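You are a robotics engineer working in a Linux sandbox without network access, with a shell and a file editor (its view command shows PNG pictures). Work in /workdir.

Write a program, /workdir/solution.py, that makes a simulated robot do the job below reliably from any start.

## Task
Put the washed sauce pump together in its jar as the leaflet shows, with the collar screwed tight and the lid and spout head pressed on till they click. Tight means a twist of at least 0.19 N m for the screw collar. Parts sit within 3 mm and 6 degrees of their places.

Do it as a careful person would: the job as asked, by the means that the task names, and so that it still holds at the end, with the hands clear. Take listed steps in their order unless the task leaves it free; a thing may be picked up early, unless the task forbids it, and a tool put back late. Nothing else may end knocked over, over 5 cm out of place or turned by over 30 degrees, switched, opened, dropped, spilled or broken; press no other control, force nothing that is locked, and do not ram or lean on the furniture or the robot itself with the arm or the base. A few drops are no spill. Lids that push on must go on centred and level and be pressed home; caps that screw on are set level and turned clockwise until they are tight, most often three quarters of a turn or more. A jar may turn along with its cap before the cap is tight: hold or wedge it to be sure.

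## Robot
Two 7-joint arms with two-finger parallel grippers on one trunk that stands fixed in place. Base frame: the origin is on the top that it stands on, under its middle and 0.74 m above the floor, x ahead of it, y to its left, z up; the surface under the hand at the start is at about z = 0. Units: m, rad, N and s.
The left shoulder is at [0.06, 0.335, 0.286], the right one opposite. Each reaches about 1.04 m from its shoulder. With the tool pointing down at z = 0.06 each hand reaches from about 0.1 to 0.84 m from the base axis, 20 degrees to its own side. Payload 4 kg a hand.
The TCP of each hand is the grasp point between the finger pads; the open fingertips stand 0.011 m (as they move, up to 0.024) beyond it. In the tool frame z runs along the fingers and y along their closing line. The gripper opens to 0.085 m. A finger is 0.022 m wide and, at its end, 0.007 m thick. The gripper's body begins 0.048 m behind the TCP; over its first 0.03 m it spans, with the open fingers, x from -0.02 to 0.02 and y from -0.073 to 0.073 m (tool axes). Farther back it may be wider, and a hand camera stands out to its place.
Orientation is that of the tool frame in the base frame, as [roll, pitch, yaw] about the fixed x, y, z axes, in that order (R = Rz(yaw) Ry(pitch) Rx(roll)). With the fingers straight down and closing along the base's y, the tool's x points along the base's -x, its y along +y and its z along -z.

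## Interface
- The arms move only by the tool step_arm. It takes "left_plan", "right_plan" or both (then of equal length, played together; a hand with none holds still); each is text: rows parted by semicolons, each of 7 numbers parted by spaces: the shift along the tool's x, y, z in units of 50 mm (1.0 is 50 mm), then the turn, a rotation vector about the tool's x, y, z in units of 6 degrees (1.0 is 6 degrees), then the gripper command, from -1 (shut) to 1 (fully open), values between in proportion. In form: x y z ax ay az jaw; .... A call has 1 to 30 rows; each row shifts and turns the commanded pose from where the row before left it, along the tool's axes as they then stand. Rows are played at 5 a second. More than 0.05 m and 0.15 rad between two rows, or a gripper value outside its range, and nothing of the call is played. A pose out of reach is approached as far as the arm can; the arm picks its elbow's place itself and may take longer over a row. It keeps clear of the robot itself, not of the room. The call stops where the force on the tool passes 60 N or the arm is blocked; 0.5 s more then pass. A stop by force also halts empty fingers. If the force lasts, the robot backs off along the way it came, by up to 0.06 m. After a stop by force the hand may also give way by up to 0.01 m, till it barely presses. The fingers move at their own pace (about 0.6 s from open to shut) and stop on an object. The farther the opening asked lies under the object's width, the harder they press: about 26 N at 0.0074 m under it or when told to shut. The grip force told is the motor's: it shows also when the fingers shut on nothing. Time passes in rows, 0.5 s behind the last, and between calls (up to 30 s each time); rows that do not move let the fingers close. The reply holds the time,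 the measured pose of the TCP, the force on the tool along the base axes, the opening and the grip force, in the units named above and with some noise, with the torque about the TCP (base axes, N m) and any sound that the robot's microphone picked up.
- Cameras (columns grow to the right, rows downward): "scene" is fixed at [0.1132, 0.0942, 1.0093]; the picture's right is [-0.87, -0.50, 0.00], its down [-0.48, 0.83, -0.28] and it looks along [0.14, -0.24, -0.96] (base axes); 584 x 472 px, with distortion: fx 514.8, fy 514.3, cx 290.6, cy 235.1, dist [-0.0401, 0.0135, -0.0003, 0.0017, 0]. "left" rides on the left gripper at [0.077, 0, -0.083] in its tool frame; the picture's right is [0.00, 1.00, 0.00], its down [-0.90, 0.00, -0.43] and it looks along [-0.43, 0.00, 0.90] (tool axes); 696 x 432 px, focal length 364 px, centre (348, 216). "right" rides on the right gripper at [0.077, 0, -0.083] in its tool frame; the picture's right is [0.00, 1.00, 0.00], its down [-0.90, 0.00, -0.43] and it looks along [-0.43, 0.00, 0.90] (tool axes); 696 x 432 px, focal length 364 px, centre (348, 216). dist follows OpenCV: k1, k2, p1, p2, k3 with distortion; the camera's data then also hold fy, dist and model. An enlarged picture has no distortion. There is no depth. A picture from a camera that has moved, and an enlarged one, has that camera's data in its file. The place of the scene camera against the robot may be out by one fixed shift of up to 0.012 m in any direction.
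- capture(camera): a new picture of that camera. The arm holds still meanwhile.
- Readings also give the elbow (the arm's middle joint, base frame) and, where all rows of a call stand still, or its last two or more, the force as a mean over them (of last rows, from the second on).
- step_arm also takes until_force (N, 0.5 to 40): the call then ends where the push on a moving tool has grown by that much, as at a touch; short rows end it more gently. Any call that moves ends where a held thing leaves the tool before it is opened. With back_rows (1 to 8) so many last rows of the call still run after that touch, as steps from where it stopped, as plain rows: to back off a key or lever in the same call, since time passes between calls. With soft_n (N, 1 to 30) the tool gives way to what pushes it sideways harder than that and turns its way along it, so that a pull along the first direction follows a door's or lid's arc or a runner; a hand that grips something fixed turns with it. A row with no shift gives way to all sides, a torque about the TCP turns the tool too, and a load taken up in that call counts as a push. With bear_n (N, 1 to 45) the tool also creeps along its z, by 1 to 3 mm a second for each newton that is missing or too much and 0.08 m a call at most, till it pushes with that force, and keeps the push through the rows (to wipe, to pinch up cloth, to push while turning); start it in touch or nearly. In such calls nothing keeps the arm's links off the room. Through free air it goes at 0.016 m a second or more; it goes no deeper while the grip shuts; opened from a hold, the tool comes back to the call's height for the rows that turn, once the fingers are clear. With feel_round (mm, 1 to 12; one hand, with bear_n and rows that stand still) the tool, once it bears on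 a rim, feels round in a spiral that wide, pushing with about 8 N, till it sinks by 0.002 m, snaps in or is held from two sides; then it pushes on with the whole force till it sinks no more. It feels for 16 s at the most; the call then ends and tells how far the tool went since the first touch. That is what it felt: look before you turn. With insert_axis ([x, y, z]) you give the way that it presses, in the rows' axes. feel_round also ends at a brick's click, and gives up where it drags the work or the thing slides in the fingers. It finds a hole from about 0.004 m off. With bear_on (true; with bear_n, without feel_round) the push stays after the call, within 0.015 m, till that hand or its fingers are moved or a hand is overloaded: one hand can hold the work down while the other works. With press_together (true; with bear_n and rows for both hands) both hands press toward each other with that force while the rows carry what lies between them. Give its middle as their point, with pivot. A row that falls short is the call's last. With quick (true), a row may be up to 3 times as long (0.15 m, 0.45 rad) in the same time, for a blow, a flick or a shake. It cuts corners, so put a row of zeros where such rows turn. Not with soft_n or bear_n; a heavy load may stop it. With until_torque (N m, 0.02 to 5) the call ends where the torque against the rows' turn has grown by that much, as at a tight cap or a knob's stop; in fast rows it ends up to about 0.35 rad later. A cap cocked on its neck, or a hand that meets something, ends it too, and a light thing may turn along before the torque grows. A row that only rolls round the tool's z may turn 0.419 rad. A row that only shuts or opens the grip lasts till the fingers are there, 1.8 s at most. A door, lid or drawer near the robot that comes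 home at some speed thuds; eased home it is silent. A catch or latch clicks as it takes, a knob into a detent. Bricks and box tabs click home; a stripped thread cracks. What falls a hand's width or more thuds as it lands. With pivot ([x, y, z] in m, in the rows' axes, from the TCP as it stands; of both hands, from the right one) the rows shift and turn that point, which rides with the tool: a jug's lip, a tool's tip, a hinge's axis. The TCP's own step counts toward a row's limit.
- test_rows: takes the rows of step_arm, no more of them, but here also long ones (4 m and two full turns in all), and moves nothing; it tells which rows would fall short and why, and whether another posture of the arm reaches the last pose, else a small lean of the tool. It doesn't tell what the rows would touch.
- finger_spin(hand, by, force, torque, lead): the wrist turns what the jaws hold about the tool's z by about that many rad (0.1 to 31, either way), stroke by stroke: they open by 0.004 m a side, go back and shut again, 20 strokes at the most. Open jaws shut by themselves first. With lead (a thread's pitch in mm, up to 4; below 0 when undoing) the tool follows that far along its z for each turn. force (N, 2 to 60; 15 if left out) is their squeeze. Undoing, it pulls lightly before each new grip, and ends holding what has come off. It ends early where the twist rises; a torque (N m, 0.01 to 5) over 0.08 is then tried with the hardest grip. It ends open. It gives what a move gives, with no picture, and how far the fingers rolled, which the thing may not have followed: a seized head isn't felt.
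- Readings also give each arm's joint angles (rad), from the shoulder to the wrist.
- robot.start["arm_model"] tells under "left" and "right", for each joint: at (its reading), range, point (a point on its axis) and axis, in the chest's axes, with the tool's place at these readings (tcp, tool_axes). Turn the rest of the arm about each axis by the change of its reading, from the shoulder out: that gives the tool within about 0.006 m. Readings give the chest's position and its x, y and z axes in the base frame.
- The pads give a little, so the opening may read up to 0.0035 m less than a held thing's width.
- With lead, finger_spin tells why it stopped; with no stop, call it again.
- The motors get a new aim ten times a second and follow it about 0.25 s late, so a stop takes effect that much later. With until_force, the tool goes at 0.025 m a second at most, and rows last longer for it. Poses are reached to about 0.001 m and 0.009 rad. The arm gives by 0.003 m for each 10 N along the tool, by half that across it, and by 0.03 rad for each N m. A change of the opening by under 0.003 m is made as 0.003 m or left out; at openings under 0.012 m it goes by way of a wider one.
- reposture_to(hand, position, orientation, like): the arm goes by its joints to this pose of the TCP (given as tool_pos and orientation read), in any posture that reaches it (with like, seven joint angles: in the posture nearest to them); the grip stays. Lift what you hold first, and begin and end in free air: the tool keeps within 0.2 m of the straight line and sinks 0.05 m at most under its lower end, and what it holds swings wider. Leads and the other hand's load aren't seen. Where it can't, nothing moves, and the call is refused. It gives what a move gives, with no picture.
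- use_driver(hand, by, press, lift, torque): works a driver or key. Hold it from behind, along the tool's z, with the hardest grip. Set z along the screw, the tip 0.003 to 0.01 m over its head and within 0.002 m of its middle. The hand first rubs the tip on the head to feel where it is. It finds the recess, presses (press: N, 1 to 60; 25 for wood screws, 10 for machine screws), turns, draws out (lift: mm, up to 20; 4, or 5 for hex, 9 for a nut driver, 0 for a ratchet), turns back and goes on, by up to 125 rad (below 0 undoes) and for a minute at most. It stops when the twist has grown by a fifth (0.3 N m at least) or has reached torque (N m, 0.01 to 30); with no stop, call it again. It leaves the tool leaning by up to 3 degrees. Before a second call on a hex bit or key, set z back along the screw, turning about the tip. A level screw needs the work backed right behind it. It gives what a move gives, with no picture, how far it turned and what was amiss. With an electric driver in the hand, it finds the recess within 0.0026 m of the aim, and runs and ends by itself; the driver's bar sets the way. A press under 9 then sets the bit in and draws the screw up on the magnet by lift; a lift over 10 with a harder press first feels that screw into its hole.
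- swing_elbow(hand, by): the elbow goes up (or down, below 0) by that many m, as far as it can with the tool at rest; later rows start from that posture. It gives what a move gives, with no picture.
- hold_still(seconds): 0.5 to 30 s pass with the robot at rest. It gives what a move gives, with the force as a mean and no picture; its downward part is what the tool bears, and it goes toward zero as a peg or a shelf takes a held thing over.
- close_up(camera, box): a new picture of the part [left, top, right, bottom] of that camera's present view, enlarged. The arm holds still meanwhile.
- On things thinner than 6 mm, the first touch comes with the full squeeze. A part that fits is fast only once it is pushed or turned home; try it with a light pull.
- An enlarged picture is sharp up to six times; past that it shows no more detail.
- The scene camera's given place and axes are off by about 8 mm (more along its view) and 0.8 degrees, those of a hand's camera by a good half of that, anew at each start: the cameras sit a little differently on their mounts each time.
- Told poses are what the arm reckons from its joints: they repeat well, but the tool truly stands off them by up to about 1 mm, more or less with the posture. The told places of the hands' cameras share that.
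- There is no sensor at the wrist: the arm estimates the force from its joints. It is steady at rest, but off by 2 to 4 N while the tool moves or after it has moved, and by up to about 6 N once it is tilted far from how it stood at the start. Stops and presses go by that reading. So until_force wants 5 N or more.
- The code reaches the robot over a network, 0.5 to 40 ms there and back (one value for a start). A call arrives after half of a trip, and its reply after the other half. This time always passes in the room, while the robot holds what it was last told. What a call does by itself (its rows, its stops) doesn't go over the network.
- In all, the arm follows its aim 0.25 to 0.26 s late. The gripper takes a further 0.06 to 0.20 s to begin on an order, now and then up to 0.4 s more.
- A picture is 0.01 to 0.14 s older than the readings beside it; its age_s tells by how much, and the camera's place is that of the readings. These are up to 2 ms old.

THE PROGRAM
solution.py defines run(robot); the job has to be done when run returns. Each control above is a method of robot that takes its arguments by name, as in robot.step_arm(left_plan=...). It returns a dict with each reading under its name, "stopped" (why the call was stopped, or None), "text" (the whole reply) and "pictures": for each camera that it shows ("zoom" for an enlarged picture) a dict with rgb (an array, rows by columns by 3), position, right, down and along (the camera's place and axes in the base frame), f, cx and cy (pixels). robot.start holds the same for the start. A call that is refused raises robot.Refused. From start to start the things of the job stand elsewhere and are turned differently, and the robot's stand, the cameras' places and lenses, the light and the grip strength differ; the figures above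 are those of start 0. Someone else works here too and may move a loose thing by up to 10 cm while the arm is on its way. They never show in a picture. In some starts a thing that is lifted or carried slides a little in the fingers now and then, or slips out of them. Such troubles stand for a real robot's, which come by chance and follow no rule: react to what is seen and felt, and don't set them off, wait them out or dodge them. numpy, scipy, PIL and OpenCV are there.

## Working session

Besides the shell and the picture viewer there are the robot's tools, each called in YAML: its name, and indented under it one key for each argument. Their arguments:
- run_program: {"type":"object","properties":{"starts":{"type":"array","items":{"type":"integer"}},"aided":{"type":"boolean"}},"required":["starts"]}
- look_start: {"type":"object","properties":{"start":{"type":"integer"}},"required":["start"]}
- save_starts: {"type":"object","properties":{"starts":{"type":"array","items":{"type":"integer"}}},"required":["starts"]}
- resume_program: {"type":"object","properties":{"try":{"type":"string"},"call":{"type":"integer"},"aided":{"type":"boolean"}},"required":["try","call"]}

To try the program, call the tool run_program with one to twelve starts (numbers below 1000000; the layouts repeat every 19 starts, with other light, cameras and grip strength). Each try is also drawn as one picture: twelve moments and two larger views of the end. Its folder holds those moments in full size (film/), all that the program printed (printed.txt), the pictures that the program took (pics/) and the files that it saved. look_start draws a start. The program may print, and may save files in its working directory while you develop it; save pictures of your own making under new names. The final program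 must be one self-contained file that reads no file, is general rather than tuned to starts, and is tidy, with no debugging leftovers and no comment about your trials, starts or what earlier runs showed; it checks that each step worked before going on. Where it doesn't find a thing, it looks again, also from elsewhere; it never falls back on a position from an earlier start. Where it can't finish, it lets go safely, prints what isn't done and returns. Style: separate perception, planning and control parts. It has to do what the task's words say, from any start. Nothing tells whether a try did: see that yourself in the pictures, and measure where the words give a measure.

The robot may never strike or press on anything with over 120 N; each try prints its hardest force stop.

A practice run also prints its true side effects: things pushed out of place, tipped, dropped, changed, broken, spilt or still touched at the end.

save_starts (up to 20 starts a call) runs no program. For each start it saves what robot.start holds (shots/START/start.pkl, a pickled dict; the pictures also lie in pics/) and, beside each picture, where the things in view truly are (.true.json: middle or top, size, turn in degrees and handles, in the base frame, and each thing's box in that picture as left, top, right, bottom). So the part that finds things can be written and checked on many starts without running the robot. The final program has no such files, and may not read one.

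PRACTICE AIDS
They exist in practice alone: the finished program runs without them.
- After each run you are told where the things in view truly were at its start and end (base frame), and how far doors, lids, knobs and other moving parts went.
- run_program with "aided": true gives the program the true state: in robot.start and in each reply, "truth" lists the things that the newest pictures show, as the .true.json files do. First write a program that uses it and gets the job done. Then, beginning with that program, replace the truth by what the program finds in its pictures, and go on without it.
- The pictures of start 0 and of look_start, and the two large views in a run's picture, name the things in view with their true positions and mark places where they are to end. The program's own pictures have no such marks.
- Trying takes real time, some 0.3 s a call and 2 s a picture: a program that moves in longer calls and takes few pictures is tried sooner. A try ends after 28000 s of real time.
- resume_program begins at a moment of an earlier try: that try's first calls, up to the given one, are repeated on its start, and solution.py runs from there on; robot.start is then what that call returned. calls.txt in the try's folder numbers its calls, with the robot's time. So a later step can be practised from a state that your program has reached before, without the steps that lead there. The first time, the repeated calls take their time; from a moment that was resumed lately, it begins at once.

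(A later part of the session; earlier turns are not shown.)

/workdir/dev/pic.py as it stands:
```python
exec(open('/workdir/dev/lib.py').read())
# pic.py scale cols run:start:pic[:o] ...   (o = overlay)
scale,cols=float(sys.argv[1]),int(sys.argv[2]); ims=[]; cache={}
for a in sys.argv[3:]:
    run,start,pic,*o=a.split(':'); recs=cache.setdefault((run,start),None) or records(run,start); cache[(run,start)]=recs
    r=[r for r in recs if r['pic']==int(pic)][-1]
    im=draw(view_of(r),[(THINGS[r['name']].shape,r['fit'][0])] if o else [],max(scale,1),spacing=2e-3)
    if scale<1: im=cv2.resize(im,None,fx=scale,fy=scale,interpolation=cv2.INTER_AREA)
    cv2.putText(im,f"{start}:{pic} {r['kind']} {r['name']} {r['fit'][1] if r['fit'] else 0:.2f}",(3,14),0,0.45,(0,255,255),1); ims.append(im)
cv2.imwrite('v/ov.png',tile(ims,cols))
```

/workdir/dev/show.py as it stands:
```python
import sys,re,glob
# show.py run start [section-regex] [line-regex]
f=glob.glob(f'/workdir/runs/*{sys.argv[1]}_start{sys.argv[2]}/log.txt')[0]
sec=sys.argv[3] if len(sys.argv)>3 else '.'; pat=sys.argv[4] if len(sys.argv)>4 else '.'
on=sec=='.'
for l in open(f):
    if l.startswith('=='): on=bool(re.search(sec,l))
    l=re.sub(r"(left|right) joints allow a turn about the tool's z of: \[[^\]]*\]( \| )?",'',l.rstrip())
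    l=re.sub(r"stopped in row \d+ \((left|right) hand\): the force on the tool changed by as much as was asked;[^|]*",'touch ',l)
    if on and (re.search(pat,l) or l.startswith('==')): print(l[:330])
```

run_program:
  starts: [31,34,35,36,37,39,40,41]
  aided: true

```text
start 31: the program ran to its end; ended at 1402 s after 700 calls; force stops 0; side effects: none; picture: runs/021_start31/film.png
truly, at the start (base frame, m): sauce jar middle [0.457, 0.086, 0.05], turned -3.0 degrees; pump barrel middle [0.385, -0.377, 0.061], turned 55.0 degrees; valve ball middle [0.448, -0.327, 0.009], turned 109.0 degrees; pump spring middle [0.319, 0.141, 0.029], turned -136.0 degrees; pump plunger middle [0.293, -0.173, 0.048], turned 34.0 degrees; guide bush middle [0.383, -0.134, 0.009], turned -9.0 degrees; portion ring middle [0.474, -0.116, 0.008], turned -107.0 degrees; jar lid middle [0.232, 0.274, 0.017], turned -3.0 degrees; screw collar middle [0.307, 0.388, 0.018], turned -167.0 degrees; spout head middle [0.397, 0.241, 0.016], turned -141.0 degrees; ball rest middle [0.309, -0.085, 0.01], turned -90.0 degrees; leaflet middle [0.665, 0.047, 0.133], turned -88.0 degrees
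truly, at the end (base frame, m): sauce jar middle [0.457, 0.086, 0.05], turned -3.0 degrees; pump barrel middle [0.457, 0.086, 0.075], turned 117.0 degrees; pump plunger middle [0.458, 0.085, 0.146], turned 35.0 degrees; guide bush middle [0.502, -0.266, 0.009], turned 92.0 degrees; portion ring middle [0.474, -0.116, 0.008], turned -107.0 degrees; jar lid middle [0.457, 0.086, 0.109], turned -3.0 degrees; screw collar middle [0.307, 0.388, 0.018], turned -167.0 degrees; spout head middle [0.397, 0.241, 0.016], turned -141.0 degrees
spring: test drop
bush: test drop
bush: it is no longer where it was seen
bush: it is no longer where it was seen
bush: it is no longer where it was seen
bush: it is no longer where it was seen
bush: it is no longer where it was seen
bush: it is no longer where it was seen
bush: it is no longer where it was seen
bush: it is no longer where it was seen
bush: it is no longer where it was seen
bush: it is no longer where it was seen
bush: it is no longer where it was seen
Stopped: the bush would not go in. Not put in: bush, collar, ring, spout.

start 34: the program ran to its end; ended at 494 s after 266 calls; force stops 0; side effects: none; picture: runs/021_start34/film.png
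truly, at the start (base frame, m): sauce jar middle [0.289, 0.047, 0.05], turned -177.0 degrees; pump barrel middle [0.339, -0.096, 0.061], turned -116.0 degrees; pump spring middle [0.394, -0.301, 0.029], turned -119.0 degrees; pump plunger middle [0.396, -0.247, 0.048], turned 54.0 degrees; guide bush middle [0.422, -0.123, 0.009], turned -12.0 degrees; portion ring middle [0.227, -0.174, 0.008], turned -168.0 degrees; jar lid middle [0.42, 0.35, 0.017], turned 84.0 degrees; screw collar middle [0.233, 0.261, 0.018], turned -3.0 degrees; spout head middle [0.445, 0.067, 0.016], turned 30.0 degrees; leaflet middle [0.619, 0.054, 0.133], turned -87.0 degrees; ball rest middle [0.259, -0.085, 0.01], turned -90.0 degrees
truly, at the end (base frame, m): sauce jar middle [0.289, 0.047, 0.05], turned -177.0 degrees; pump barrel middle [0.314, -0.191, 0.019], turned 146.0 degrees; valve ball middle [0.272, -0.285, 0.009], turned 126.0 degrees; pump spring middle [0.394, -0.301, 0.029], turned -119.0 degrees; pump plunger middle [0.396, -0.247, 0.048], turned 54.0 degrees; guide bush middle [0.422, -0.123, 0.009], turned -12.0 degrees; portion ring middle [0.215, -0.175, 0.008], turned -177.0 degrees; jar lid middle [0.289, 0.047, 0.109], turned 3.0 degrees; spout head middle [0.445, 0.067, 0.016], turned 30.0 degrees
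barrel: test drop
barrel: neither hand can take it where it lies
barrel: neither hand can take it where it lies
barrel: neither hand can take it where it lies
barrel: neither hand can take it where it lies
barrel: neither hand can take it where it lies
barrel: neither hand can take it where it lies
barrel: neither hand can take it where it lies
barrel: neither hand can take it where it lies
barrel: neither hand can take it where it lies
barrel: neither hand can take it where it lies
barrel: neither hand can take it where it lies
Stopped: the barrel would not go in. Not put in: barrel, ball, spring, plunger, bush, collar, ring, spout.

start 35: the program ran to its end; ended at 1402 s after 742 calls; force stops 0; side effects: none; picture: runs/021_start35/film.png
truly, at the start (base frame, m): sauce jar middle [0.412, 0.029, 0.05], turned -36.0 degrees; pump barrel middle [0.141, 0.025, 0.061], turned -170.0 degrees; valve ball middle [0.452, -0.24, 0.009], turned -103.0 degrees; pump spring middle [0.262, 0.007, 0.029], turned 86.0 degrees; pump plunger middle [0.195, -0.13, 0.048], turned 84.0 degrees; guide bush middle [0.24, -0.353, 0.009], turned 137.0 degrees; portion ring middle [0.437, -0.308, 0.008], turned 47.0 degrees; jar lid middle [0.431, 0.393, 0.017], turned 3.0 degrees; screw collar middle [0.296, 0.236, 0.018], turned 107.0 degrees; spout head middle [0.193, 0.17, 0.016], turned -44.0 degrees; leaflet middle [0.649, -0.039, 0.133], turned -93.0 degrees; ball rest middle [0.309, -0.135, 0.01], turned -90.0 degrees
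truly, at the end (base frame, m): sauce jar middle [0.412, 0.029, 0.05], turned -36.0 degrees; portion ring middle [0.411, 0.029, 0.158], turned 76.0 degrees; jar lid middle [0.412, 0.029, 0.109], turned -36.0 degrees; screw collar middle [0.412, 0.029, 0.132], turned 85.0 degrees; spout head middle [0.391, 0.001, 0.196], turned -37.0 degrees
lid: test drop
barrel: test drop
spring: test drop
plunger: test drop
bush: test drop
bush: it is no longer where it was seen

start 36: the program ran to its end; ended at 929 s after 502 calls; force stops 0; side effects: none; picture: runs/021_start36/film.png
truly, at the start (base frame, m): sauce jar middle [0.363, 0.127, 0.05], turned -156.0 degrees; pump barrel middle [0.497, -0.033, 0.061], turned 18.0 degrees; valve ball middle [0.232, 0.195, 0.009], turned -68.0 degrees; pump spring middle [0.35, -0.355, 0.029], turned 26.0 degrees; pump plunger middle [0.386, -0.014, 0.048], turned 35.0 degrees; portion ring middle [0.51, 0.08, 0.008], turned 55.0 degrees; jar lid middle [0.465, 0.345, 0.017], turned 170.0 degrees; screw collar middle [0.519, 0.195, 0.018], turned -59.0 degrees; spout head middle [0.202, 0.36, 0.016], turned -56.0 degrees; ball rest middle [0.309, -0.085, 0.01], turned -90.0 degrees; leaflet middle [0.68, 0.04, 0.133], turned -91.0 degrees
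truly, at the end (base frame, m): sauce jar middle [0.363, 0.127, 0.05], turned -156.0 degrees; pump barrel middle [0.481, 0.083, 0.019], turned -39.0 degrees; valve ball middle [0.232, 0.195, 0.009], turned -68.0 degrees; pump spring middle [0.35, -0.355, 0.029], turned 26.0 degrees; pump plunger middle [0.386, -0.014, 0.048], turned 35.0 degrees; guide bush middle [0.193, -0.067, 0.009], turned -179.0 degrees; portion ring middle [0.45, 0.161, 0.008], turned 134.0 degrees; jar lid middle [0.363, 0.127, 0.109], turned 114.0 degrees; screw collar middle [0.519, 0.195, 0.018], turned -59.0 degrees; spout head middle [0.202, 0.36, 0.016], turned -56.0 degrees
barrel: test drop
barrel: it found no way there; nothing moved
barrel: it found no way there; nothing moved
barrel: it found no way there; nothing moved
barrel: it found no way there; nothing moved
barrel: it found no way there; nothing moved
barrel: it found no way there; nothing moved
barrel: it found no way there; nothing moved
barrel: it found no way there; nothing moved
barrel: it found no way there; nothing moved
barrel: it found no way there; nothing moved
barrel: it found no way there; nothing moved
Stopped: the barrel would not go in. Not put in: barrel, ball, spring, plunger, bush, collar, ring, spout.

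start 37: the program ran to its end; ended at 505 s after 271 calls; force stops 0; side effects: none; picture: runs/021_start37/film.png
truly, at the start (base frame, m): sauce jar middle [0.194, -0.018, 0.05], turned 175.0 degrees; pump barrel middle [0.331, -0.27, 0.061], turned -170.0 degrees; valve ball middle [0.352, -0.45, 0.009], turned -37.0 degrees; pump spring middle [0.408, -0.294, 0.029], turned 11.0 degrees; pump plunger middle [0.289, -0.176, 0.048], turned 52.0 degrees; guide bush middle [0.148, -0.275, 0.009], turned -27.0 degrees; portion ring middle [0.266, -0.3, 0.008], turned 130.0 degrees; jar lid middle [0.401, -0.091, 0.017], turned -175.0 degrees; screw collar middle [0.25, 0.176, 0.018], turned -154.0 degrees; spout head middle [0.382, 0.057, 0.016], turned 47.0 degrees; leaflet middle [0.592, -0.079, 0.133], turned -89.0 degrees; ball rest middle [0.259, -0.235, 0.01], turned -90.0 degrees
truly, at the end (base frame, m): sauce jar middle [0.194, -0.018, 0.05], turned 175.0 degrees; pump barrel middle [0.172, -0.306, 0.018], turned -75.0 degrees; valve ball middle [0.352, -0.45, 0.009], turned -37.0 degrees; pump spring middle [0.408, -0.294, 0.029], turned 11.0 degrees; pump plunger middle [0.289, -0.176, 0.048], turned 52.0 degrees; guide bush middle [0.146, -0.268, 0.009], turned -28.0 degrees; portion ring middle [0.267, -0.302, 0.008], turned 130.0 degrees; jar lid middle [0.194, -0.018, 0.109], turned 175.0 degrees; screw collar middle [0.25, 0.176, 0.018], turned -154.0 degrees; spout head middle [0.382, 0.057, 0.016], turned 47.0 degrees; ball rest middle [0.259, -0.235, 0.01], turned -90.0 degrees
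barrel: test drop
barrel: neither hand can take it where it lies
barrel: neither hand can take it where it lies
barrel: neither hand can take it where it lies
barrel: neither hand can take it where it lies
barrel: neither hand can take it where it lies
barrel: neither hand can take it where it lies
barrel: neither hand can take it where it lies
barrel: neither hand can take it where it lies
barrel: neither hand can take it where it lies
barrel: neither hand can take it where it lies
barrel: neither hand can take it where it lies
Stopped: the barrel would not go in. Not put in: barrel, ball, spring, plunger, bush, collar, ring, spout.

start 39: the program ran to its end; ended at 1711 s after 771 calls; force stops 0; side effects: none; picture: runs/021_start39/film.png
truly, at the start (base frame, m): sauce jar middle [0.277, 0.047, 0.05], turned 79.0 degrees; pump barrel middle [0.333, -0.242, 0.061], turned -131.0 degrees; valve ball middle [0.544, -0.025, 0.009], turned -121.0 degrees; pump spring middle [0.45, -0.048, 0.029], turned -52.0 degrees; pump plunger middle [0.504, -0.132, 0.048], turned 45.0 degrees; guide bush middle [0.434, -0.154, 0.009], turned 100.0 degrees; jar lid middle [0.306, 0.237, 0.017], turned 160.0 degrees; screw collar middle [0.477, 0.02, 0.018], turned 110.0 degrees; spout head middle [0.482, 0.333, 0.016], turned -177.0 degrees; leaflet middle [0.675, 0.035, 0.133], turned -89.0 degrees; ball rest middle [0.309, -0.135, 0.01], turned -90.0 degrees
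truly, at the end (base frame, m): sauce jar middle [0.277, 0.047, 0.05], turned 79.0 degrees; pump barrel middle [0.277, 0.047, 0.075], turned -101.0 degrees; pump spring middle [0.42, 0.004, 0.013], turned -151.0 degrees; pump plunger middle [0.504, -0.132, 0.048], turned 45.0 degrees; guide bush middle [0.434, -0.154, 0.009], turned 100.0 degrees; portion ring middle [0.342, -0.368, 0.008], turned 117.0 degrees; jar lid middle [0.277, 0.047, 0.109], turned 169.0 degrees; screw collar middle [0.477, 0.02, 0.018], turned 110.0 degrees; spout head middle [0.482, 0.333, 0.016], turned -177.0 degrees
lid: test drop
ball: test drop
spring: test drop
spring: neither hand can take it where it lies
spring: neither hand can take it where it lies
Stopped: the spring is nowhere to be seen. Not put in: spring, plunger, bush, collar, ring, spout.

start 40: the program ran to its end; ended at 2821 s after 1324 calls; force stops 0; side effects: none; picture: runs/021_start40/film.png
truly, at the start (base frame, m): sauce jar middle [0.368, 0.01, 0.05], turned 172.0 degrees; pump barrel middle [0.377, 0.154, 0.061], turned -26.0 degrees; valve ball middle [0.414, -0.35, 0.009], turned 172.0 degrees; pump spring middle [0.186, -0.04, 0.029], turned 101.0 degrees; pump plunger middle [0.516, -0.112, 0.048], turned 108.0 degrees; guide bush middle [0.381, -0.146, 0.009], turned 136.0 degrees; portion ring middle [0.331, -0.381, 0.008], turned 178.0 degrees; jar lid middle [0.188, 0.2, 0.017], turned -117.0 degrees; screw collar middle [0.361, 0.281, 0.018], turned -106.0 degrees; spout head middle [0.296, 0.43, 0.016], turned 149.0 degrees; leaflet middle [0.67, 0.066, 0.133], turned -94.0 degrees; ball rest middle [0.309, -0.135, 0.01], turned -90.0 degrees
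truly, at the end (base frame, m): sauce jar middle [0.368, 0.01, 0.05], turned 172.0 degrees; pump barrel middle [0.368, 0.01, 0.075], turned -160.0 degrees; pump plunger middle [0.368, 0.01, 0.146], turned 139.0 degrees; guide bush middle [0.342, -0.078, 0.011], turned 148.0 degrees; portion ring middle [0.331, -0.381, 0.008], turned 178.0 degrees; jar lid middle [0.368, 0.01, 0.109], turned 173.0 degrees; screw collar middle [0.361, 0.281, 0.018], turned -106.0 degrees; spout head middle [0.296, 0.43, 0.016], turned 149.0 degrees
lid: stopped in row 10 (right hand): the held thing left the tool; the commanded pose is now the measured one
barrel: test drop
barrel: stopped in row 2 (left hand): the arm was blocked (upper arm on something outside); the commanded pose is now the measured one
barrel: stopped in row 30 (left hand): the arm was blocked (upper arm on something outside); the commanded pose is now the measured one
barrel: stopped in row 30 (left hand): the arm was blocked (upper arm on something outside); the commanded pose is now the measured one
barrel: stopped in row 30 (left hand): the arm was blocked (upper arm on something outside); the commanded pose is now the measured one
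barrel: stopped in row 30 (left hand): the arm was blocked (upper arm on something outside); the commanded pose is now the measured one
barrel: stopped in row 30 (left hand): the arm was blocked (upper arm on something outside); the commanded pose is now the measured one
barrel: stopped in row 30 (left hand): the arm was blocked (upper arm on something outside); the commanded pose is now the measured one
barrel: stopped in row 5 (left hand): the held thing left the tool; the commanded pose is now the measured one
ball: test drop
plunger: test drop
plunger: it found no way there; nothing moved
plunger: it found no way there; nothing moved
plunger: it is no longer where it was seen
bush: test drop
bush: it is no longer where it was seen
bush: it is no longer where it was seen
bush: it is no longer where it was seen
bush: it is no longer where it was seen
bush: it is no longer where it was seen
bush: it is no longer where it was seen
bush: it is no longer where it was seen
bush: it is no longer where it was seen
bush: it is no longer where it was seen
bush: it is no longer where it was seen
bush: it is no longer where it was seen
Stopped: the bush would not go in. Not put in: bush, collar, ring, spout.

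start 41: the program ran to its end; ended at 625 s after 332 calls; force stops 0; side effects: none; picture: runs/021_start41/film.png
truly, at the start (base frame, m): sauce jar middle [0.268, -0.021, 0.05], turned -94.0 degrees; pump barrel middle [0.412, -0.33, 0.061], turned -94.0 degrees; valve ball middle [0.44, 0.031, 0.009], turned -136.0 degrees; pump spring middle [0.185, -0.278, 0.029], turned -121.0 degrees; pump plunger middle [0.432, -0.416, 0.048], turned 85.0 degrees; guide bush middle [0.428, -0.104, 0.009], turned 67.0 degrees; portion ring middle [0.385, -0.222, 0.008], turned -120.0 degrees; jar lid middle [0.241, 0.162, 0.017], turned -106.0 degrees; screw collar middle [0.377, 0.326, 0.018], turned 143.0 degrees; spout head middle [0.422, 0.141, 0.016], turned -100.0 degrees; leaflet middle [0.609, -0.105, 0.133], turned -89.0 degrees; ball rest middle [0.259, -0.185, 0.01], turned -90.0 degrees
truly, at the end (base frame, m): sauce jar middle [0.268, -0.021, 0.05], turned -94.0 degrees; pump barrel middle [0.268, -0.021, 0.075], turned -34.0 degrees; valve ball middle [0.267, -0.02, 0.029], turned 113.0 degrees; pump spring middle [0.245, -0.094, 0.044], turned -112.0 degrees; pump plunger middle [0.432, -0.416, 0.048], turned 85.0 degrees; guide bush middle [0.428, -0.104, 0.009], turned 67.0 degrees; portion ring middle [0.385, -0.222, 0.008], turned -120.0 degrees; jar lid middle [0.268, -0.021, 0.109], turned -94.0 degrees; screw collar middle [0.377, 0.326, 0.018], turned 143.0 degrees; spout head middle [0.422, 0.141, 0.016], turned -100.0 degrees
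spring: test drop
spring: neither hand can take it where it lies
spring: neither hand can take it where it lies
spring: neither hand can take it where it lies
spring: neither hand can take it where it lies
spring: neither hand can take it where it lies
spring: neither hand can take it where it lies
spring: neither hand can take it where it lies
spring: neither hand can take it where it lies
spring: neither hand can take it where it lies
spring: neither hand can take it where it lies
spring: neither hand can take it where it lies
Stopped: the spring would not go in. Not put in: spring, plunger, bush, collar, ring, spout.
```

```bash
cd /workdir; for s in 31 40 35; do python3 dev/show.py 021 $s 'bush' 'F (fit_|plan|scan)|\*\*|!!' | cut -c1-150 | sed -n 5,19p; done
```

```text
   F fit_resting bush pic 370 sup 0.92 d -0.0 0.2 -0.0 err -0.5 -0.3 0.2 tilt 0.0/0 cpu 0.1
!! TEST DROP bush 10 33
      ** shifted bush [0.383, -0.134, 0.009] -9.0 -> [0.502, -0.266, 0.009] 92.0 180 tool [0.3829, -0.1341, 0.2147]
!! bush: test drop
   F fit_resting lid pic 381 sup 0.84 d 0.0 0.2 0.4 err 0.2 0.0 0.4 tilt 0.0/0 dyaw -0.3 cpu 0.3
   F fit_resting bush pic 385 sup 0.00 d 14.8 -6.8 0.0 err -104.6 125.0 -0.5 tilt 0.0/180 cpu 0.1
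   F scan bush views 1  cpu 0.1
   F scan bush views 1  cpu 0.1
   F scan bush views 8 0.69 err -0.3 -1.3 -0.3 tilt 179.9/180 ; 0.55 err -7.8 3.0 12.6 tilt 84.0/180 cpu 4.2
   F scan bush views 8  cpu 0.5
   F fit_resting bush pic 415 sup 0.49 d 2.2 -0.6 5.8 err 1.8 -1.9 5.5 tilt 178.4/180 cpu 0.1
   F fit_resting bush pic 418 sup 0.18 d 9.4 -6.4 1.5 err 1.7 -3.4 14.1 tilt 86.0/180 cpu 0.2
   F scan bush views 16 0.68 err -0.5 -0.7 -0.1 tilt 179.4/180 ; 0.55 err -3.8 -5.6 12.8 tilt 81.6/180 cpu 3.7
   F scan bush views 16  cpu 1.0
   F fit_resting bush pic 471 sup 0.45 d 2.1 -2.0 4.2 err 1.6 -2.7 4.1 tilt 178.5/180 cpu 0.1
   F fit_resting bush pic 1105 sup 0.91 d 0.0 0.3 0.0 err 0.1 0.2 0.0 tilt 0.0/0 cpu 0.1
!! TEST DROP bush 9 28
      ** shifted bush [0.381, -0.146, 0.009] 136.0 -> [0.342, -0.078, 0.011] 148.0 15 tool [0.3808, -0.1456, 0.2]
!! bush: test drop
   F fit_resting lid pic 1115 sup 0.77 d 0.3 0.1 0.1 err -0.2 -0.3 0.1 tilt 0.1/0 dyaw -0.2 cpu 0.3
   F fit_resting bush pic 1118 sup 0.00 d -12.2 15.1 0.0 err 27.0 -52.5 -2.5 tilt 0.0/15 cpu 0.1
   F scan bush views 1 0.74 err -1.1 -1.5 -2.4 tilt 0.0/15 ; 0.33 err -9.0 -3.2 6.5 tilt 89.1/15 cpu 1.1
   F scan bush views 1  cpu 0.1
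   F fit_resting bush pic 1122 sup 0.53 d 0.6 -0.2 0.1 err -0.6 -1.7 -2.3 tilt 0.0/15 cpu 0.1
   F fit_resting bush pic 1125 sup 0.17 d 14.4 10.1 1.5 err 5.4 6.9 8.0 tilt 89.8/15 cpu 0.2
   F scan bush views 8 0.67 err 0.1 -1.6 -2.2 tilt 0.0/15 ; 0.43 err -0.2 -2.6 14.3 tilt 73.7/15 cpu 4.3
   F scan bush views 8  cpu 3.5
   F fit_resting bush pic 1154 sup 0.66 d -0.7 -0.0 0.1 err -0.6 -1.6 -2.1 tilt 0.0/15 cpu 0.1
   F plan_insertion bush left pitch 0.20/0.20 cost 2.47 open 0.061 to [0.3692 0.0072 0.2184] cpu 3.5
   F fit_resting bush pic 1162 sup 0.27 d 0.5 -1.4 0.2 err -0.1 -3.0 -1.9 tilt 0.1/15 cpu 0.1
   F fit_resting bush pic 498 sup 0.86 d 0.0 0.1 -0.1 err -0.2 -0.0 -0.2 tilt 0.0/0 cpu 0.1
!! TEST DROP bush 6 45
      ** shifted bush [0.24, -0.353, 0.009] 137.0 -> [0.262, -0.333, 0.009] 123.0 0 tool [0.2447, -0.3548, 0.1583]
!! bush: test drop
   F fit_resting lid pic 508 sup 0.87 d 1.5 -0.4 0.5 err 0.9 -0.7 0.5 tilt 0.0/0 dyaw -0.1 cpu 0.3
   F fit_resting bush pic 511 sup 0.09 d 14.3 7.5 0.0 err -7.6 -12.8 -0.5 tilt 0.0/0 cpu 0.1
   F scan bush views 1 0.79 err -0.3 -0.7 -0.5 tilt 0.0/0 ; 0.35 err 0.7 6.4 9.8 tilt 86.3/0 cpu 1.1
   F scan bush views 1  cpu 0.1
   F fit_resting bush pic 515 sup 0.93 d 0.2 -0.2 0.1 err -0.1 -0.9 -0.4 tilt 0.0/0 cpu 0.1
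   F plan_insertion bush right pitch 0.20/0.20 cost 0.97 open 0.061 to [0.415  0.0302 0.2184] cpu 0.3
   F fit_resting bush pic 522 sup 0.89 d 0.3 0.8 0.2 err 0.2 -0.1 -0.2 tilt 0.0/0 cpu 0.1
      ** shifted bush [0.262, -0.333, 0.009] 123.0 -> [0.251, -0.413, 0.009] 123.0 0 tool [0.266, -0.3339, 0.029]
   F fit_resting bush pic 525 sup 0.00 d 4.0 4.1 0.1 err 15.2 83.9 -0.1 tilt 0.0/0 cpu 0.1
!! bush: it is no longer where it was seen
   F fit_resting lid pic 529 sup 0.88 d -0.2 -0.1 0.4 err 0.7 -0.8 0.4 tilt 0.0/0 dyaw -0.1 cpu 0.3
```

```bash
cd /workdir && for s in 34 37 36 40; do python3 dev/show.py 021 $s 'barrel' 'F (fit_|plan|scan)|\*\*|!!|STOP' | cut -c1-190 | sed -n 6,20p; done
```

```text
!! TEST DROP barrel 8 23
      ** shifted barrel [0.34, -0.096, 0.061] -116.0 -> [0.284, -0.173, 0.019] 149.0 87 tool [0.339, -0.0963, 0.2928]
      ** moved ring [0.227, -0.174, 0.008] -168.0 0 -> [0.215, -0.175, 0.008] -177.0 0
      ** shifted barrel [0.284, -0.173, 0.019] 149.0 -> [0.314, -0.191, 0.019] 146.0 87 tool [0.3391, -0.0963, 0.2926]
!! barrel: test drop
   F fit_resting lid pic 187 sup 0.77 d -0.8 -0.3 -0.4 err -0.1 0.0 -0.4 tilt 0.0/0 dyaw 0.2 cpu 0.3
   F fit_resting barrel pic 190 sup 0.00 d 0.2 13.5 0.0 err 25.7 108.9 42.0 tilt 0.0/87 cpu 0.1
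   F scan barrel views 1 0.57 err 1.1 1.7 5.2 tilt 89.2/87 ; 0.29 err 4.6 7.1 42.0 tilt 0.2/87 cpu 0.8
   F scan barrel views 1 0.34 err 7.0 179.7 110.6 tilt 90.3/87 ; 0.33 err -2.4 190.7 112.1 tilt 84.0/87 cpu 0.6
   F fit_resting barrel pic 194 sup 0.69 d 1.1 -0.1 3.6 err 2.2 1.6 8.8 tilt 88.0/87 cpu 0.1
!! barrel: neither hand can take it where it lies
   F fit_resting lid pic 198 sup 0.77 d 0.2 -0.3 -0.4 err 0.1 -0.3 -0.4 tilt 0.0/0 dyaw 0.2 cpu 0.3
   F fit_resting barrel pic 201 sup 0.68 d -2.4 -1.5 0.8 err -0.2 0.1 0.7 tilt 88.5/87 cpu 0.1
!! barrel: neither hand can take it where it lies
   F fit_resting lid pic 205 sup 0.78 d 0.1 0.3 -0.4 err 0.2 0.0 -0.4 tilt 0.0/0 dyaw 0.2 cpu 0.3
!! TEST DROP barrel 11 32
      ** shifted barrel [0.331, -0.27, 0.061] -170.0 -> [0.172, -0.305, 0.018] -75.0 88 tool [0.3176, -0.244, 0.3069]
      ** moved bush [0.148, -0.275, 0.009] -27.0 0 -> [0.146, -0.268, 0.009] -28.0 0
      ** moved ring [0.266, -0.3, 0.008] 130.0 0 -> [0.267, -0.302, 0.008] 130.0 0
!! barrel: test drop
   F fit_resting lid pic 192 sup 0.81 d 0.9 0.4 -0.5 err 0.2 0.3 -0.5 tilt 0.0/0 dyaw 0.0 cpu 0.3
   F fit_resting barrel pic 195 sup 0.00 d -6.3 9.4 0.0 err 140.0 70.8 43.0 tilt 0.4/88 cpu 0.1
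   F scan barrel views 1 0.54 err 0.7 1.7 -0.0 tilt 88.1/88 ; 0.21 err 51.5 16.8 1.8 tilt 90.3/88 cpu 0.7
   F scan barrel views 1  cpu 0.1
   F fit_resting barrel pic 199 sup 0.71 d 2.6 -0.2 8.0 err 3.4 1.4 8.0 tilt 87.4/88 cpu 0.1
!! barrel: neither hand can take it where it lies
   F fit_resting lid pic 203 sup 0.80 d -0.0 -0.3 -0.6 err 0.1 0.1 -0.6 tilt 0.0/0 dyaw 0.0 cpu 0.3
   F fit_resting barrel pic 206 sup 0.70 d 0.3 -0.8 7.5 err 3.6 0.6 8.1 tilt 87.6/88 cpu 0.2
!! barrel: neither hand can take it where it lies
   F fit_resting lid pic 210 sup 0.80 d 0.0 0.3 -0.6 err 0.2 0.4 -0.6 tilt 0.0/0 dyaw -0.0 cpu 0.3
!! TEST DROP barrel 5 27
      ** shifted barrel [0.497, -0.034, 0.061] 18.0 -> [0.485, 0.088, 0.019] -41.0 87 tool [0.4982, -0.0344, 0.2485]
      ** moved ring [0.51, 0.08, 0.008] 55.0 0 -> [0.45, 0.161, 0.008] 134.0 0
!! barrel: test drop
   F fit_resting lid pic 192 sup 0.88 d 0.2 0.4 -0.8 err -0.4 0.5 -0.8 tilt 0.0/0 dyaw -0.1 cpu 0.3
   F fit_resting barrel pic 195 sup 0.00 d -6.9 12.5 0.0 err 6.8 -109.8 42.0 tilt 0.1/87 cpu 0.1
   F scan barrel views 1 0.57 err 0.1 -0.8 -0.1 tilt 86.8/87 cpu 0.7
   F scan barrel views 1 0.31 err -86.0 -17.2 115.0 tilt 84.4/87 ; 0.21 err -87.6 -13.0 104.8 tilt 77.6/87 cpu 0.4
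   F fit_resting barrel pic 199 sup 0.68 d 0.1 0.8 -0.3 err 0.2 -0.0 -0.4 tilt 88.4/87 cpu 0.1
   F scan ring views 1 0.77 err -0.0 -0.5 0.0 tilt 0.1/0 cpu 0.2
   F plan_righting barrel left pitch 0.52/1.02 cost 1.65 open 0.052 to [ 0.4099 -0.1112  0.0832] cpu 0.3
   F fit_resting barrel pic 206 sup 0.80 d -0.3 -0.3 -1.4 err -0.0 -0.3 -1.8 tilt 87.4/87 cpu 0.1
   F fit_resting barrel pic 209 sup 0.77 d -0.5 -0.0 0.3 err -0.5 -0.3 -1.5 tilt 87.4/87 cpu 0.1
!! barrel: it found no way there; nothing moved
   F fit_resting lid pic 224 sup 0.89 d -0.2 -0.0 -0.8 err -0.6 0.5 -0.8 tilt 0.0/0 dyaw -0.2 cpu 0.3
!! TEST DROP barrel 6 22
      ** shifted barrel [0.377, 0.154, 0.061] -26.0 -> [0.45, 0.149, 0.03] -69.0 75 tool [0.3777, 0.1546, 0.2643]
      ** shifted barrel [0.45, 0.149, 0.03] -69.0 -> [0.444, 0.15, 0.019] -90.0 87 tool [0.3777, 0.1545, 0.264]
!! barrel: test drop
   F fit_resting lid pic 206 sup 0.74 d 0.0 0.0 -0.0 err -0.5 0.1 -0.0 tilt 0.1/0 dyaw -0.2 cpu 0.3
   F fit_resting barrel pic 209 sup 0.01 d -6.9 -15.7 0.0 err -73.5 -11.5 42.0 tilt 0.1/87 cpu 0.1
   F scan barrel views 1 0.45 err -9.2 -0.6 3.3 tilt 85.2/87 ; 0.33 err -30.1 0.5 4.7 tilt 84.2/87 cpu 0.9
   F scan barrel views 1 0.22 err -57.2 -92.4 105.8 tilt 88.5/87 cpu 0.3
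   F fit_resting barrel pic 213 sup 0.47 d 1.9 0.9 -2.3 err -7.3 0.3 1.0 tilt 92.6/87 cpu 0.1
   F fit_resting barrel pic 216 sup 0.35 d 15.2 -1.4 3.9 err -14.9 -0.9 8.6 tilt 91.6/87 cpu 0.1
   F scan barrel views 8 0.60 err -0.5 -1.1 3.0 tilt 85.5/87 ; 0.32 err -28.2 4.0 9.1 tilt 94.9/87 cpu 4.3
   F scan barrel views 8 0.33 err -83.6 -138.9 107.7 tilt 86.5/87 ; 0.25 err -53.6 -131.7 111.4 tilt 88.3/87 cpu 2.6
   F fit_resting barrel pic 245 sup 0.63 d 2.2 1.0 -0.8 err 1.6 -0.1 2.1 tilt 87.0/87 cpu 0.1
   F plan_righting barrel left pitch 0.26/1.26 cost 0.81 open 0.052 to [0.4284 0.1923 0.0798] cpu 0.3
   F fit_resting barrel pic 252 sup 0.77 d -1.0 -0.2 -2.2 err 0.6 -0.2 -0.1 tilt 87.3/87 cpu 0.1
```

```bash
cd /workdir && python3 dev/show.py 021 40 'barrel' | grep -v "F rate" | sed -n '/plan_righting/,$p' | cut -c1-200 | sed -n 8,32p; python3 dev/show.py 021 35 'barrel|spring|plunger' 'plan_|TEST|shifted' | cut -c1-150; python3 dev/show.py 021 31 'spring' 'plan_|TEST|shifted' | cut -c1-150;  python3 dev/pic.py 0.9 3 021:31:415:o 021:40:1162:o 021:34:194:o
```

```text
  253 step l t563.3 p 464.3 148.6 37.8 F -1.1 0.1 0.8 Tz 0.150 w 52.1 g 0 {'until_force': 10} barrel:444 150 19 y-90 t87
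  254 hold l t564.3 p 464.4 148.6 38.1 F -1.1 0.2 0.7 Tz 0.190 w 52.1 g 0  barrel:444 150 19 y-90 t87
   F fit_resting barrel pic 255 sup 0.66 d 0.0 0.1 0.1 err 0.7 -0.1 0.1 tilt 87.4/87 cpu 0.1
  256 step l t565.2 p 464.4 148.6 38.1 F -1.0 0.0 0.6 Tz 0.200 w 52.1 g 0  barrel:444 150 19 y-90 t87
  257 step l t567.1 p 464.4 148.6 38.1 F -1.1 0.2 1.0 Tz 0.160 w 31.9 g 30  barrel:444 150 18 y-90 t88
  258 hold l t568.1 p 464.4 148.6 38.1 F -1.1 0.1 0.8 Tz 0.180 w 31.9 g 31  barrel:444 150 18 y-90 t88
      ** slid barrel [ 0.2 -0.1 -0.1] tilt 88 18 Fz -0.1 z 0.1108
  259 step l t574.7 p 436.4 183.7 110.8 F -1.4 0.2 -0.1 Tz 0.290 w 31.9 g 31  barrel:434 172 85 y-132 t18  the left upper arm leant on something, up to 8 N
  260 step l t576.4 p 436.9 184.4 111.8 F -1.1 0.8 -0.3 Tz 0.180 w 31.9 g 31  barrel:434 173 87 y-133 t17 STOP stopped in row 2 (left hand): the arm was blocked (upper arm on something outside); the c
!! barrel: stopped in row 2 (left hand): the arm was blocked (upper arm on something outside); the commanded pose is now the measured one
      ** slid barrel [ 0.2 -0.  -1. ] tilt 18 88 Fz -0.3 z 0.1421
  261 step l t582.3 p 462.7 148.6 142.1 F -0.3 0.0 -0.3 Tz -0.060 w 31.9 g 30  barrel:443 150 123 y-90 t88  hardest press of base, trunk or arm so far: 35 N | stops so far: 1
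  262 step l t585.8 p 462.7 148.7 66.9 F -1.3 -0.1 0.3 Tz 0.080 w 31.9 g 31 {'until_force': 10} barrel:443 150 47 y-91 t88  hardest press of base, trunk or arm so far: 35 N | stops so far: 1
  263 step l t588.3 p 463.3 148.4 38.2 F -3.4 0.0 1.4 Tz 0.110 w 31.9 g 31 {'until_force': 6} barrel:443 150 18 y-90 t88  hardest press of base, trunk or arm so far: 35 N | stops so far: 1
  264 step l t590.0 p 463.2 148.3 37.0 F -2.8 0.5 -1.1 Tz 0.150 w 52.1 g 0  barrel:443 151 19 y-90 t87  hardest press of base, trunk or arm so far: 35 N | stops so far: 1
  265 step l t591.3 p 463.4 148.2 93.5 F 0.2 0.6 -1.8 Tz 0.110 w 52.1 g 0  barrel:443 151 19 y-90 t87  hardest press of base, trunk or arm so far: 35 N | stops so far: 1
  266 step l t593.6 p 463.0 148.9 321.5 F -1.4 0.2 0.1 Tz -0.120 w 52.1 g 0  barrel:443 151 19 y-90 t87  hardest press of base, trunk or arm so far: 35 N | stops so far: 1
  267 repo l t595.5 p 366.5 10.3 320.0 F -1.1 -0.1 -1.0 Tz 0.050 w 52.1 g 0  barrel:443 151 19 y-90 t87  hardest press of base, trunk or arm so far: 35 N | stops so far: 1
  268 hold l t596.6 p 366.8 10.5 320.0 F -1.2 -0.1 -0.9 Tz 0.060 w 52.1 g 0  barrel:443 151 19 y-90 t87  hardest press of base, trunk or arm so far: 35 N | stops so far: 1
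   F fit_resting lid pic 269 sup 0.78 d -0.0 -0.4 -0.0 err -0.5 -0.3 -0.0 tilt 0.1/0 dyaw -0.2 cpu 0.3
  270 repo l t598.7 p 448.5 151.0 320.2 F -1.8 0.1 -1.5 Tz 0.000 w 52.1 g 0  barrel:443 151 19 y-90 t87  hardest press of base, trunk or arm so far: 35 N | stops so far: 1
  271 hold l t599.7 p 448.3 150.6 319.9 F -1.8 0.0 -1.7 Tz -0.010 w 52.1 g 0  barrel:443 151 19 y-90 t87  hardest press of base, trunk or arm so far: 35 N | stops so far: 1
   F fit_resting barrel pic 272 sup 0.66 d -0.3 0.5 2.2 err 0.3 -0.9 1.9 tilt 87.8/87 cpu 0.1
   F plan_righting barrel left pitch 0.26/1.27 cost 0.81 open 0.052 to [0.4284 0.1924 0.0796] cpu 0.3
  274 step l t602.1 p 448.3 150.6 320.0 F -1.8 0.0 -1.5 Tz 0.000 w 52.1 g 0  barrel:443 151 19 y-90 t87  hardest press of base, trunk or arm so far: 35 N | stops so far: 1
== barrel real 281 cpu 47
   F plan_insertion barrel left pitch 0.00/0.00 cost 0.22 open 0.062 to [0.4114 0.0281 0.1486] cpu 1.2
!! TEST DROP barrel 8 31
      ** shifted barrel [0.141, 0.025, 0.061] -170.0 -> [0.199, -0.044, 0.019] -141.0 87 tool [0.1407, 0.0257, 0.293]
   F plan_righting barrel left pitch 0.26/1.28 cost 2.72 open 0.052 to [ 0.2973 -0.2253  0.0796] cpu 0.4
   F plan_insertion barrel right pitch 0.00/0.00 cost 0.07 open 0.062 to [0.4121 0.0286 0.1485] cpu 1.0
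== spring real 401 cpu 58
   F plan_insertion spring left pitch 0.00/0.00 cost 0.03 open 0.044 to [0.413  0.0288 0.1603] cpu 1.4
!! TEST DROP spring 20 24
      ** shifted spring [0.262, 0.006, 0.029] 86.0 -> [0.361, 0.022, 0.135] 85.0 0 tool [0.3987, 0.0271, 0.2531]
   F plan_insertion spring left pitch 0.00/0.00 cost 0.00 open 0.044 to [0.4124 0.0285 0.1603] cpu 1.2
== plunger real 461 cpu 66
   F plan_insertion plunger left pitch 0.00/0.00 cost 0.39 open 0.032 to [0.4124 0.0285 0.2007] cpu 1.1
!! TEST DROP plunger 12 31
   F plan_insertion plunger left pitch 0.00/0.00 cost 0.39 open 0.032 to [0.4114 0.0287 0.2007] cpu 1.1
== spring real 336 cpu 50
   F plan_insertion spring left pitch 0.00/0.00 cost 0.01 open 0.044 to [0.457  0.0862 0.1603] cpu 1.5
!! TEST DROP spring 17 23
      ** shifted spring [0.318, 0.14, 0.029] -136.0 -> [0.349, 0.118, 0.013] -93.0 90 tool [0.4156, 0.1025, 0.2526]
   F plan_righting spring right pitch 0.78/0.80 cost 3.11 open 0.044 to [0.2991 0.1051 0.0474] cpu 0.4
   F plan_insertion spring left pitch 0.00/0.00 cost 0.01 open 0.044 to [0.4572 0.0858 0.1603] cpu 1.3[ WARN:0@0.338] global loadsave.cpp:275 findDecoder imread_(''): can't open/read file: check file path/integrity
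Traceback (most recent call last):
  File "/workdir/dev/pic.py", line 7, in <module>
    im=draw(view_of(r),[(THINGS[r['name']].shape,r['fit'][0])] if o else [],max(scale,1),spacing=2e-3)
            ~~~~~~~^^^
  File "<string>", line 44, in view_of
TypeError: 'NoneType' object is not subscriptable
```

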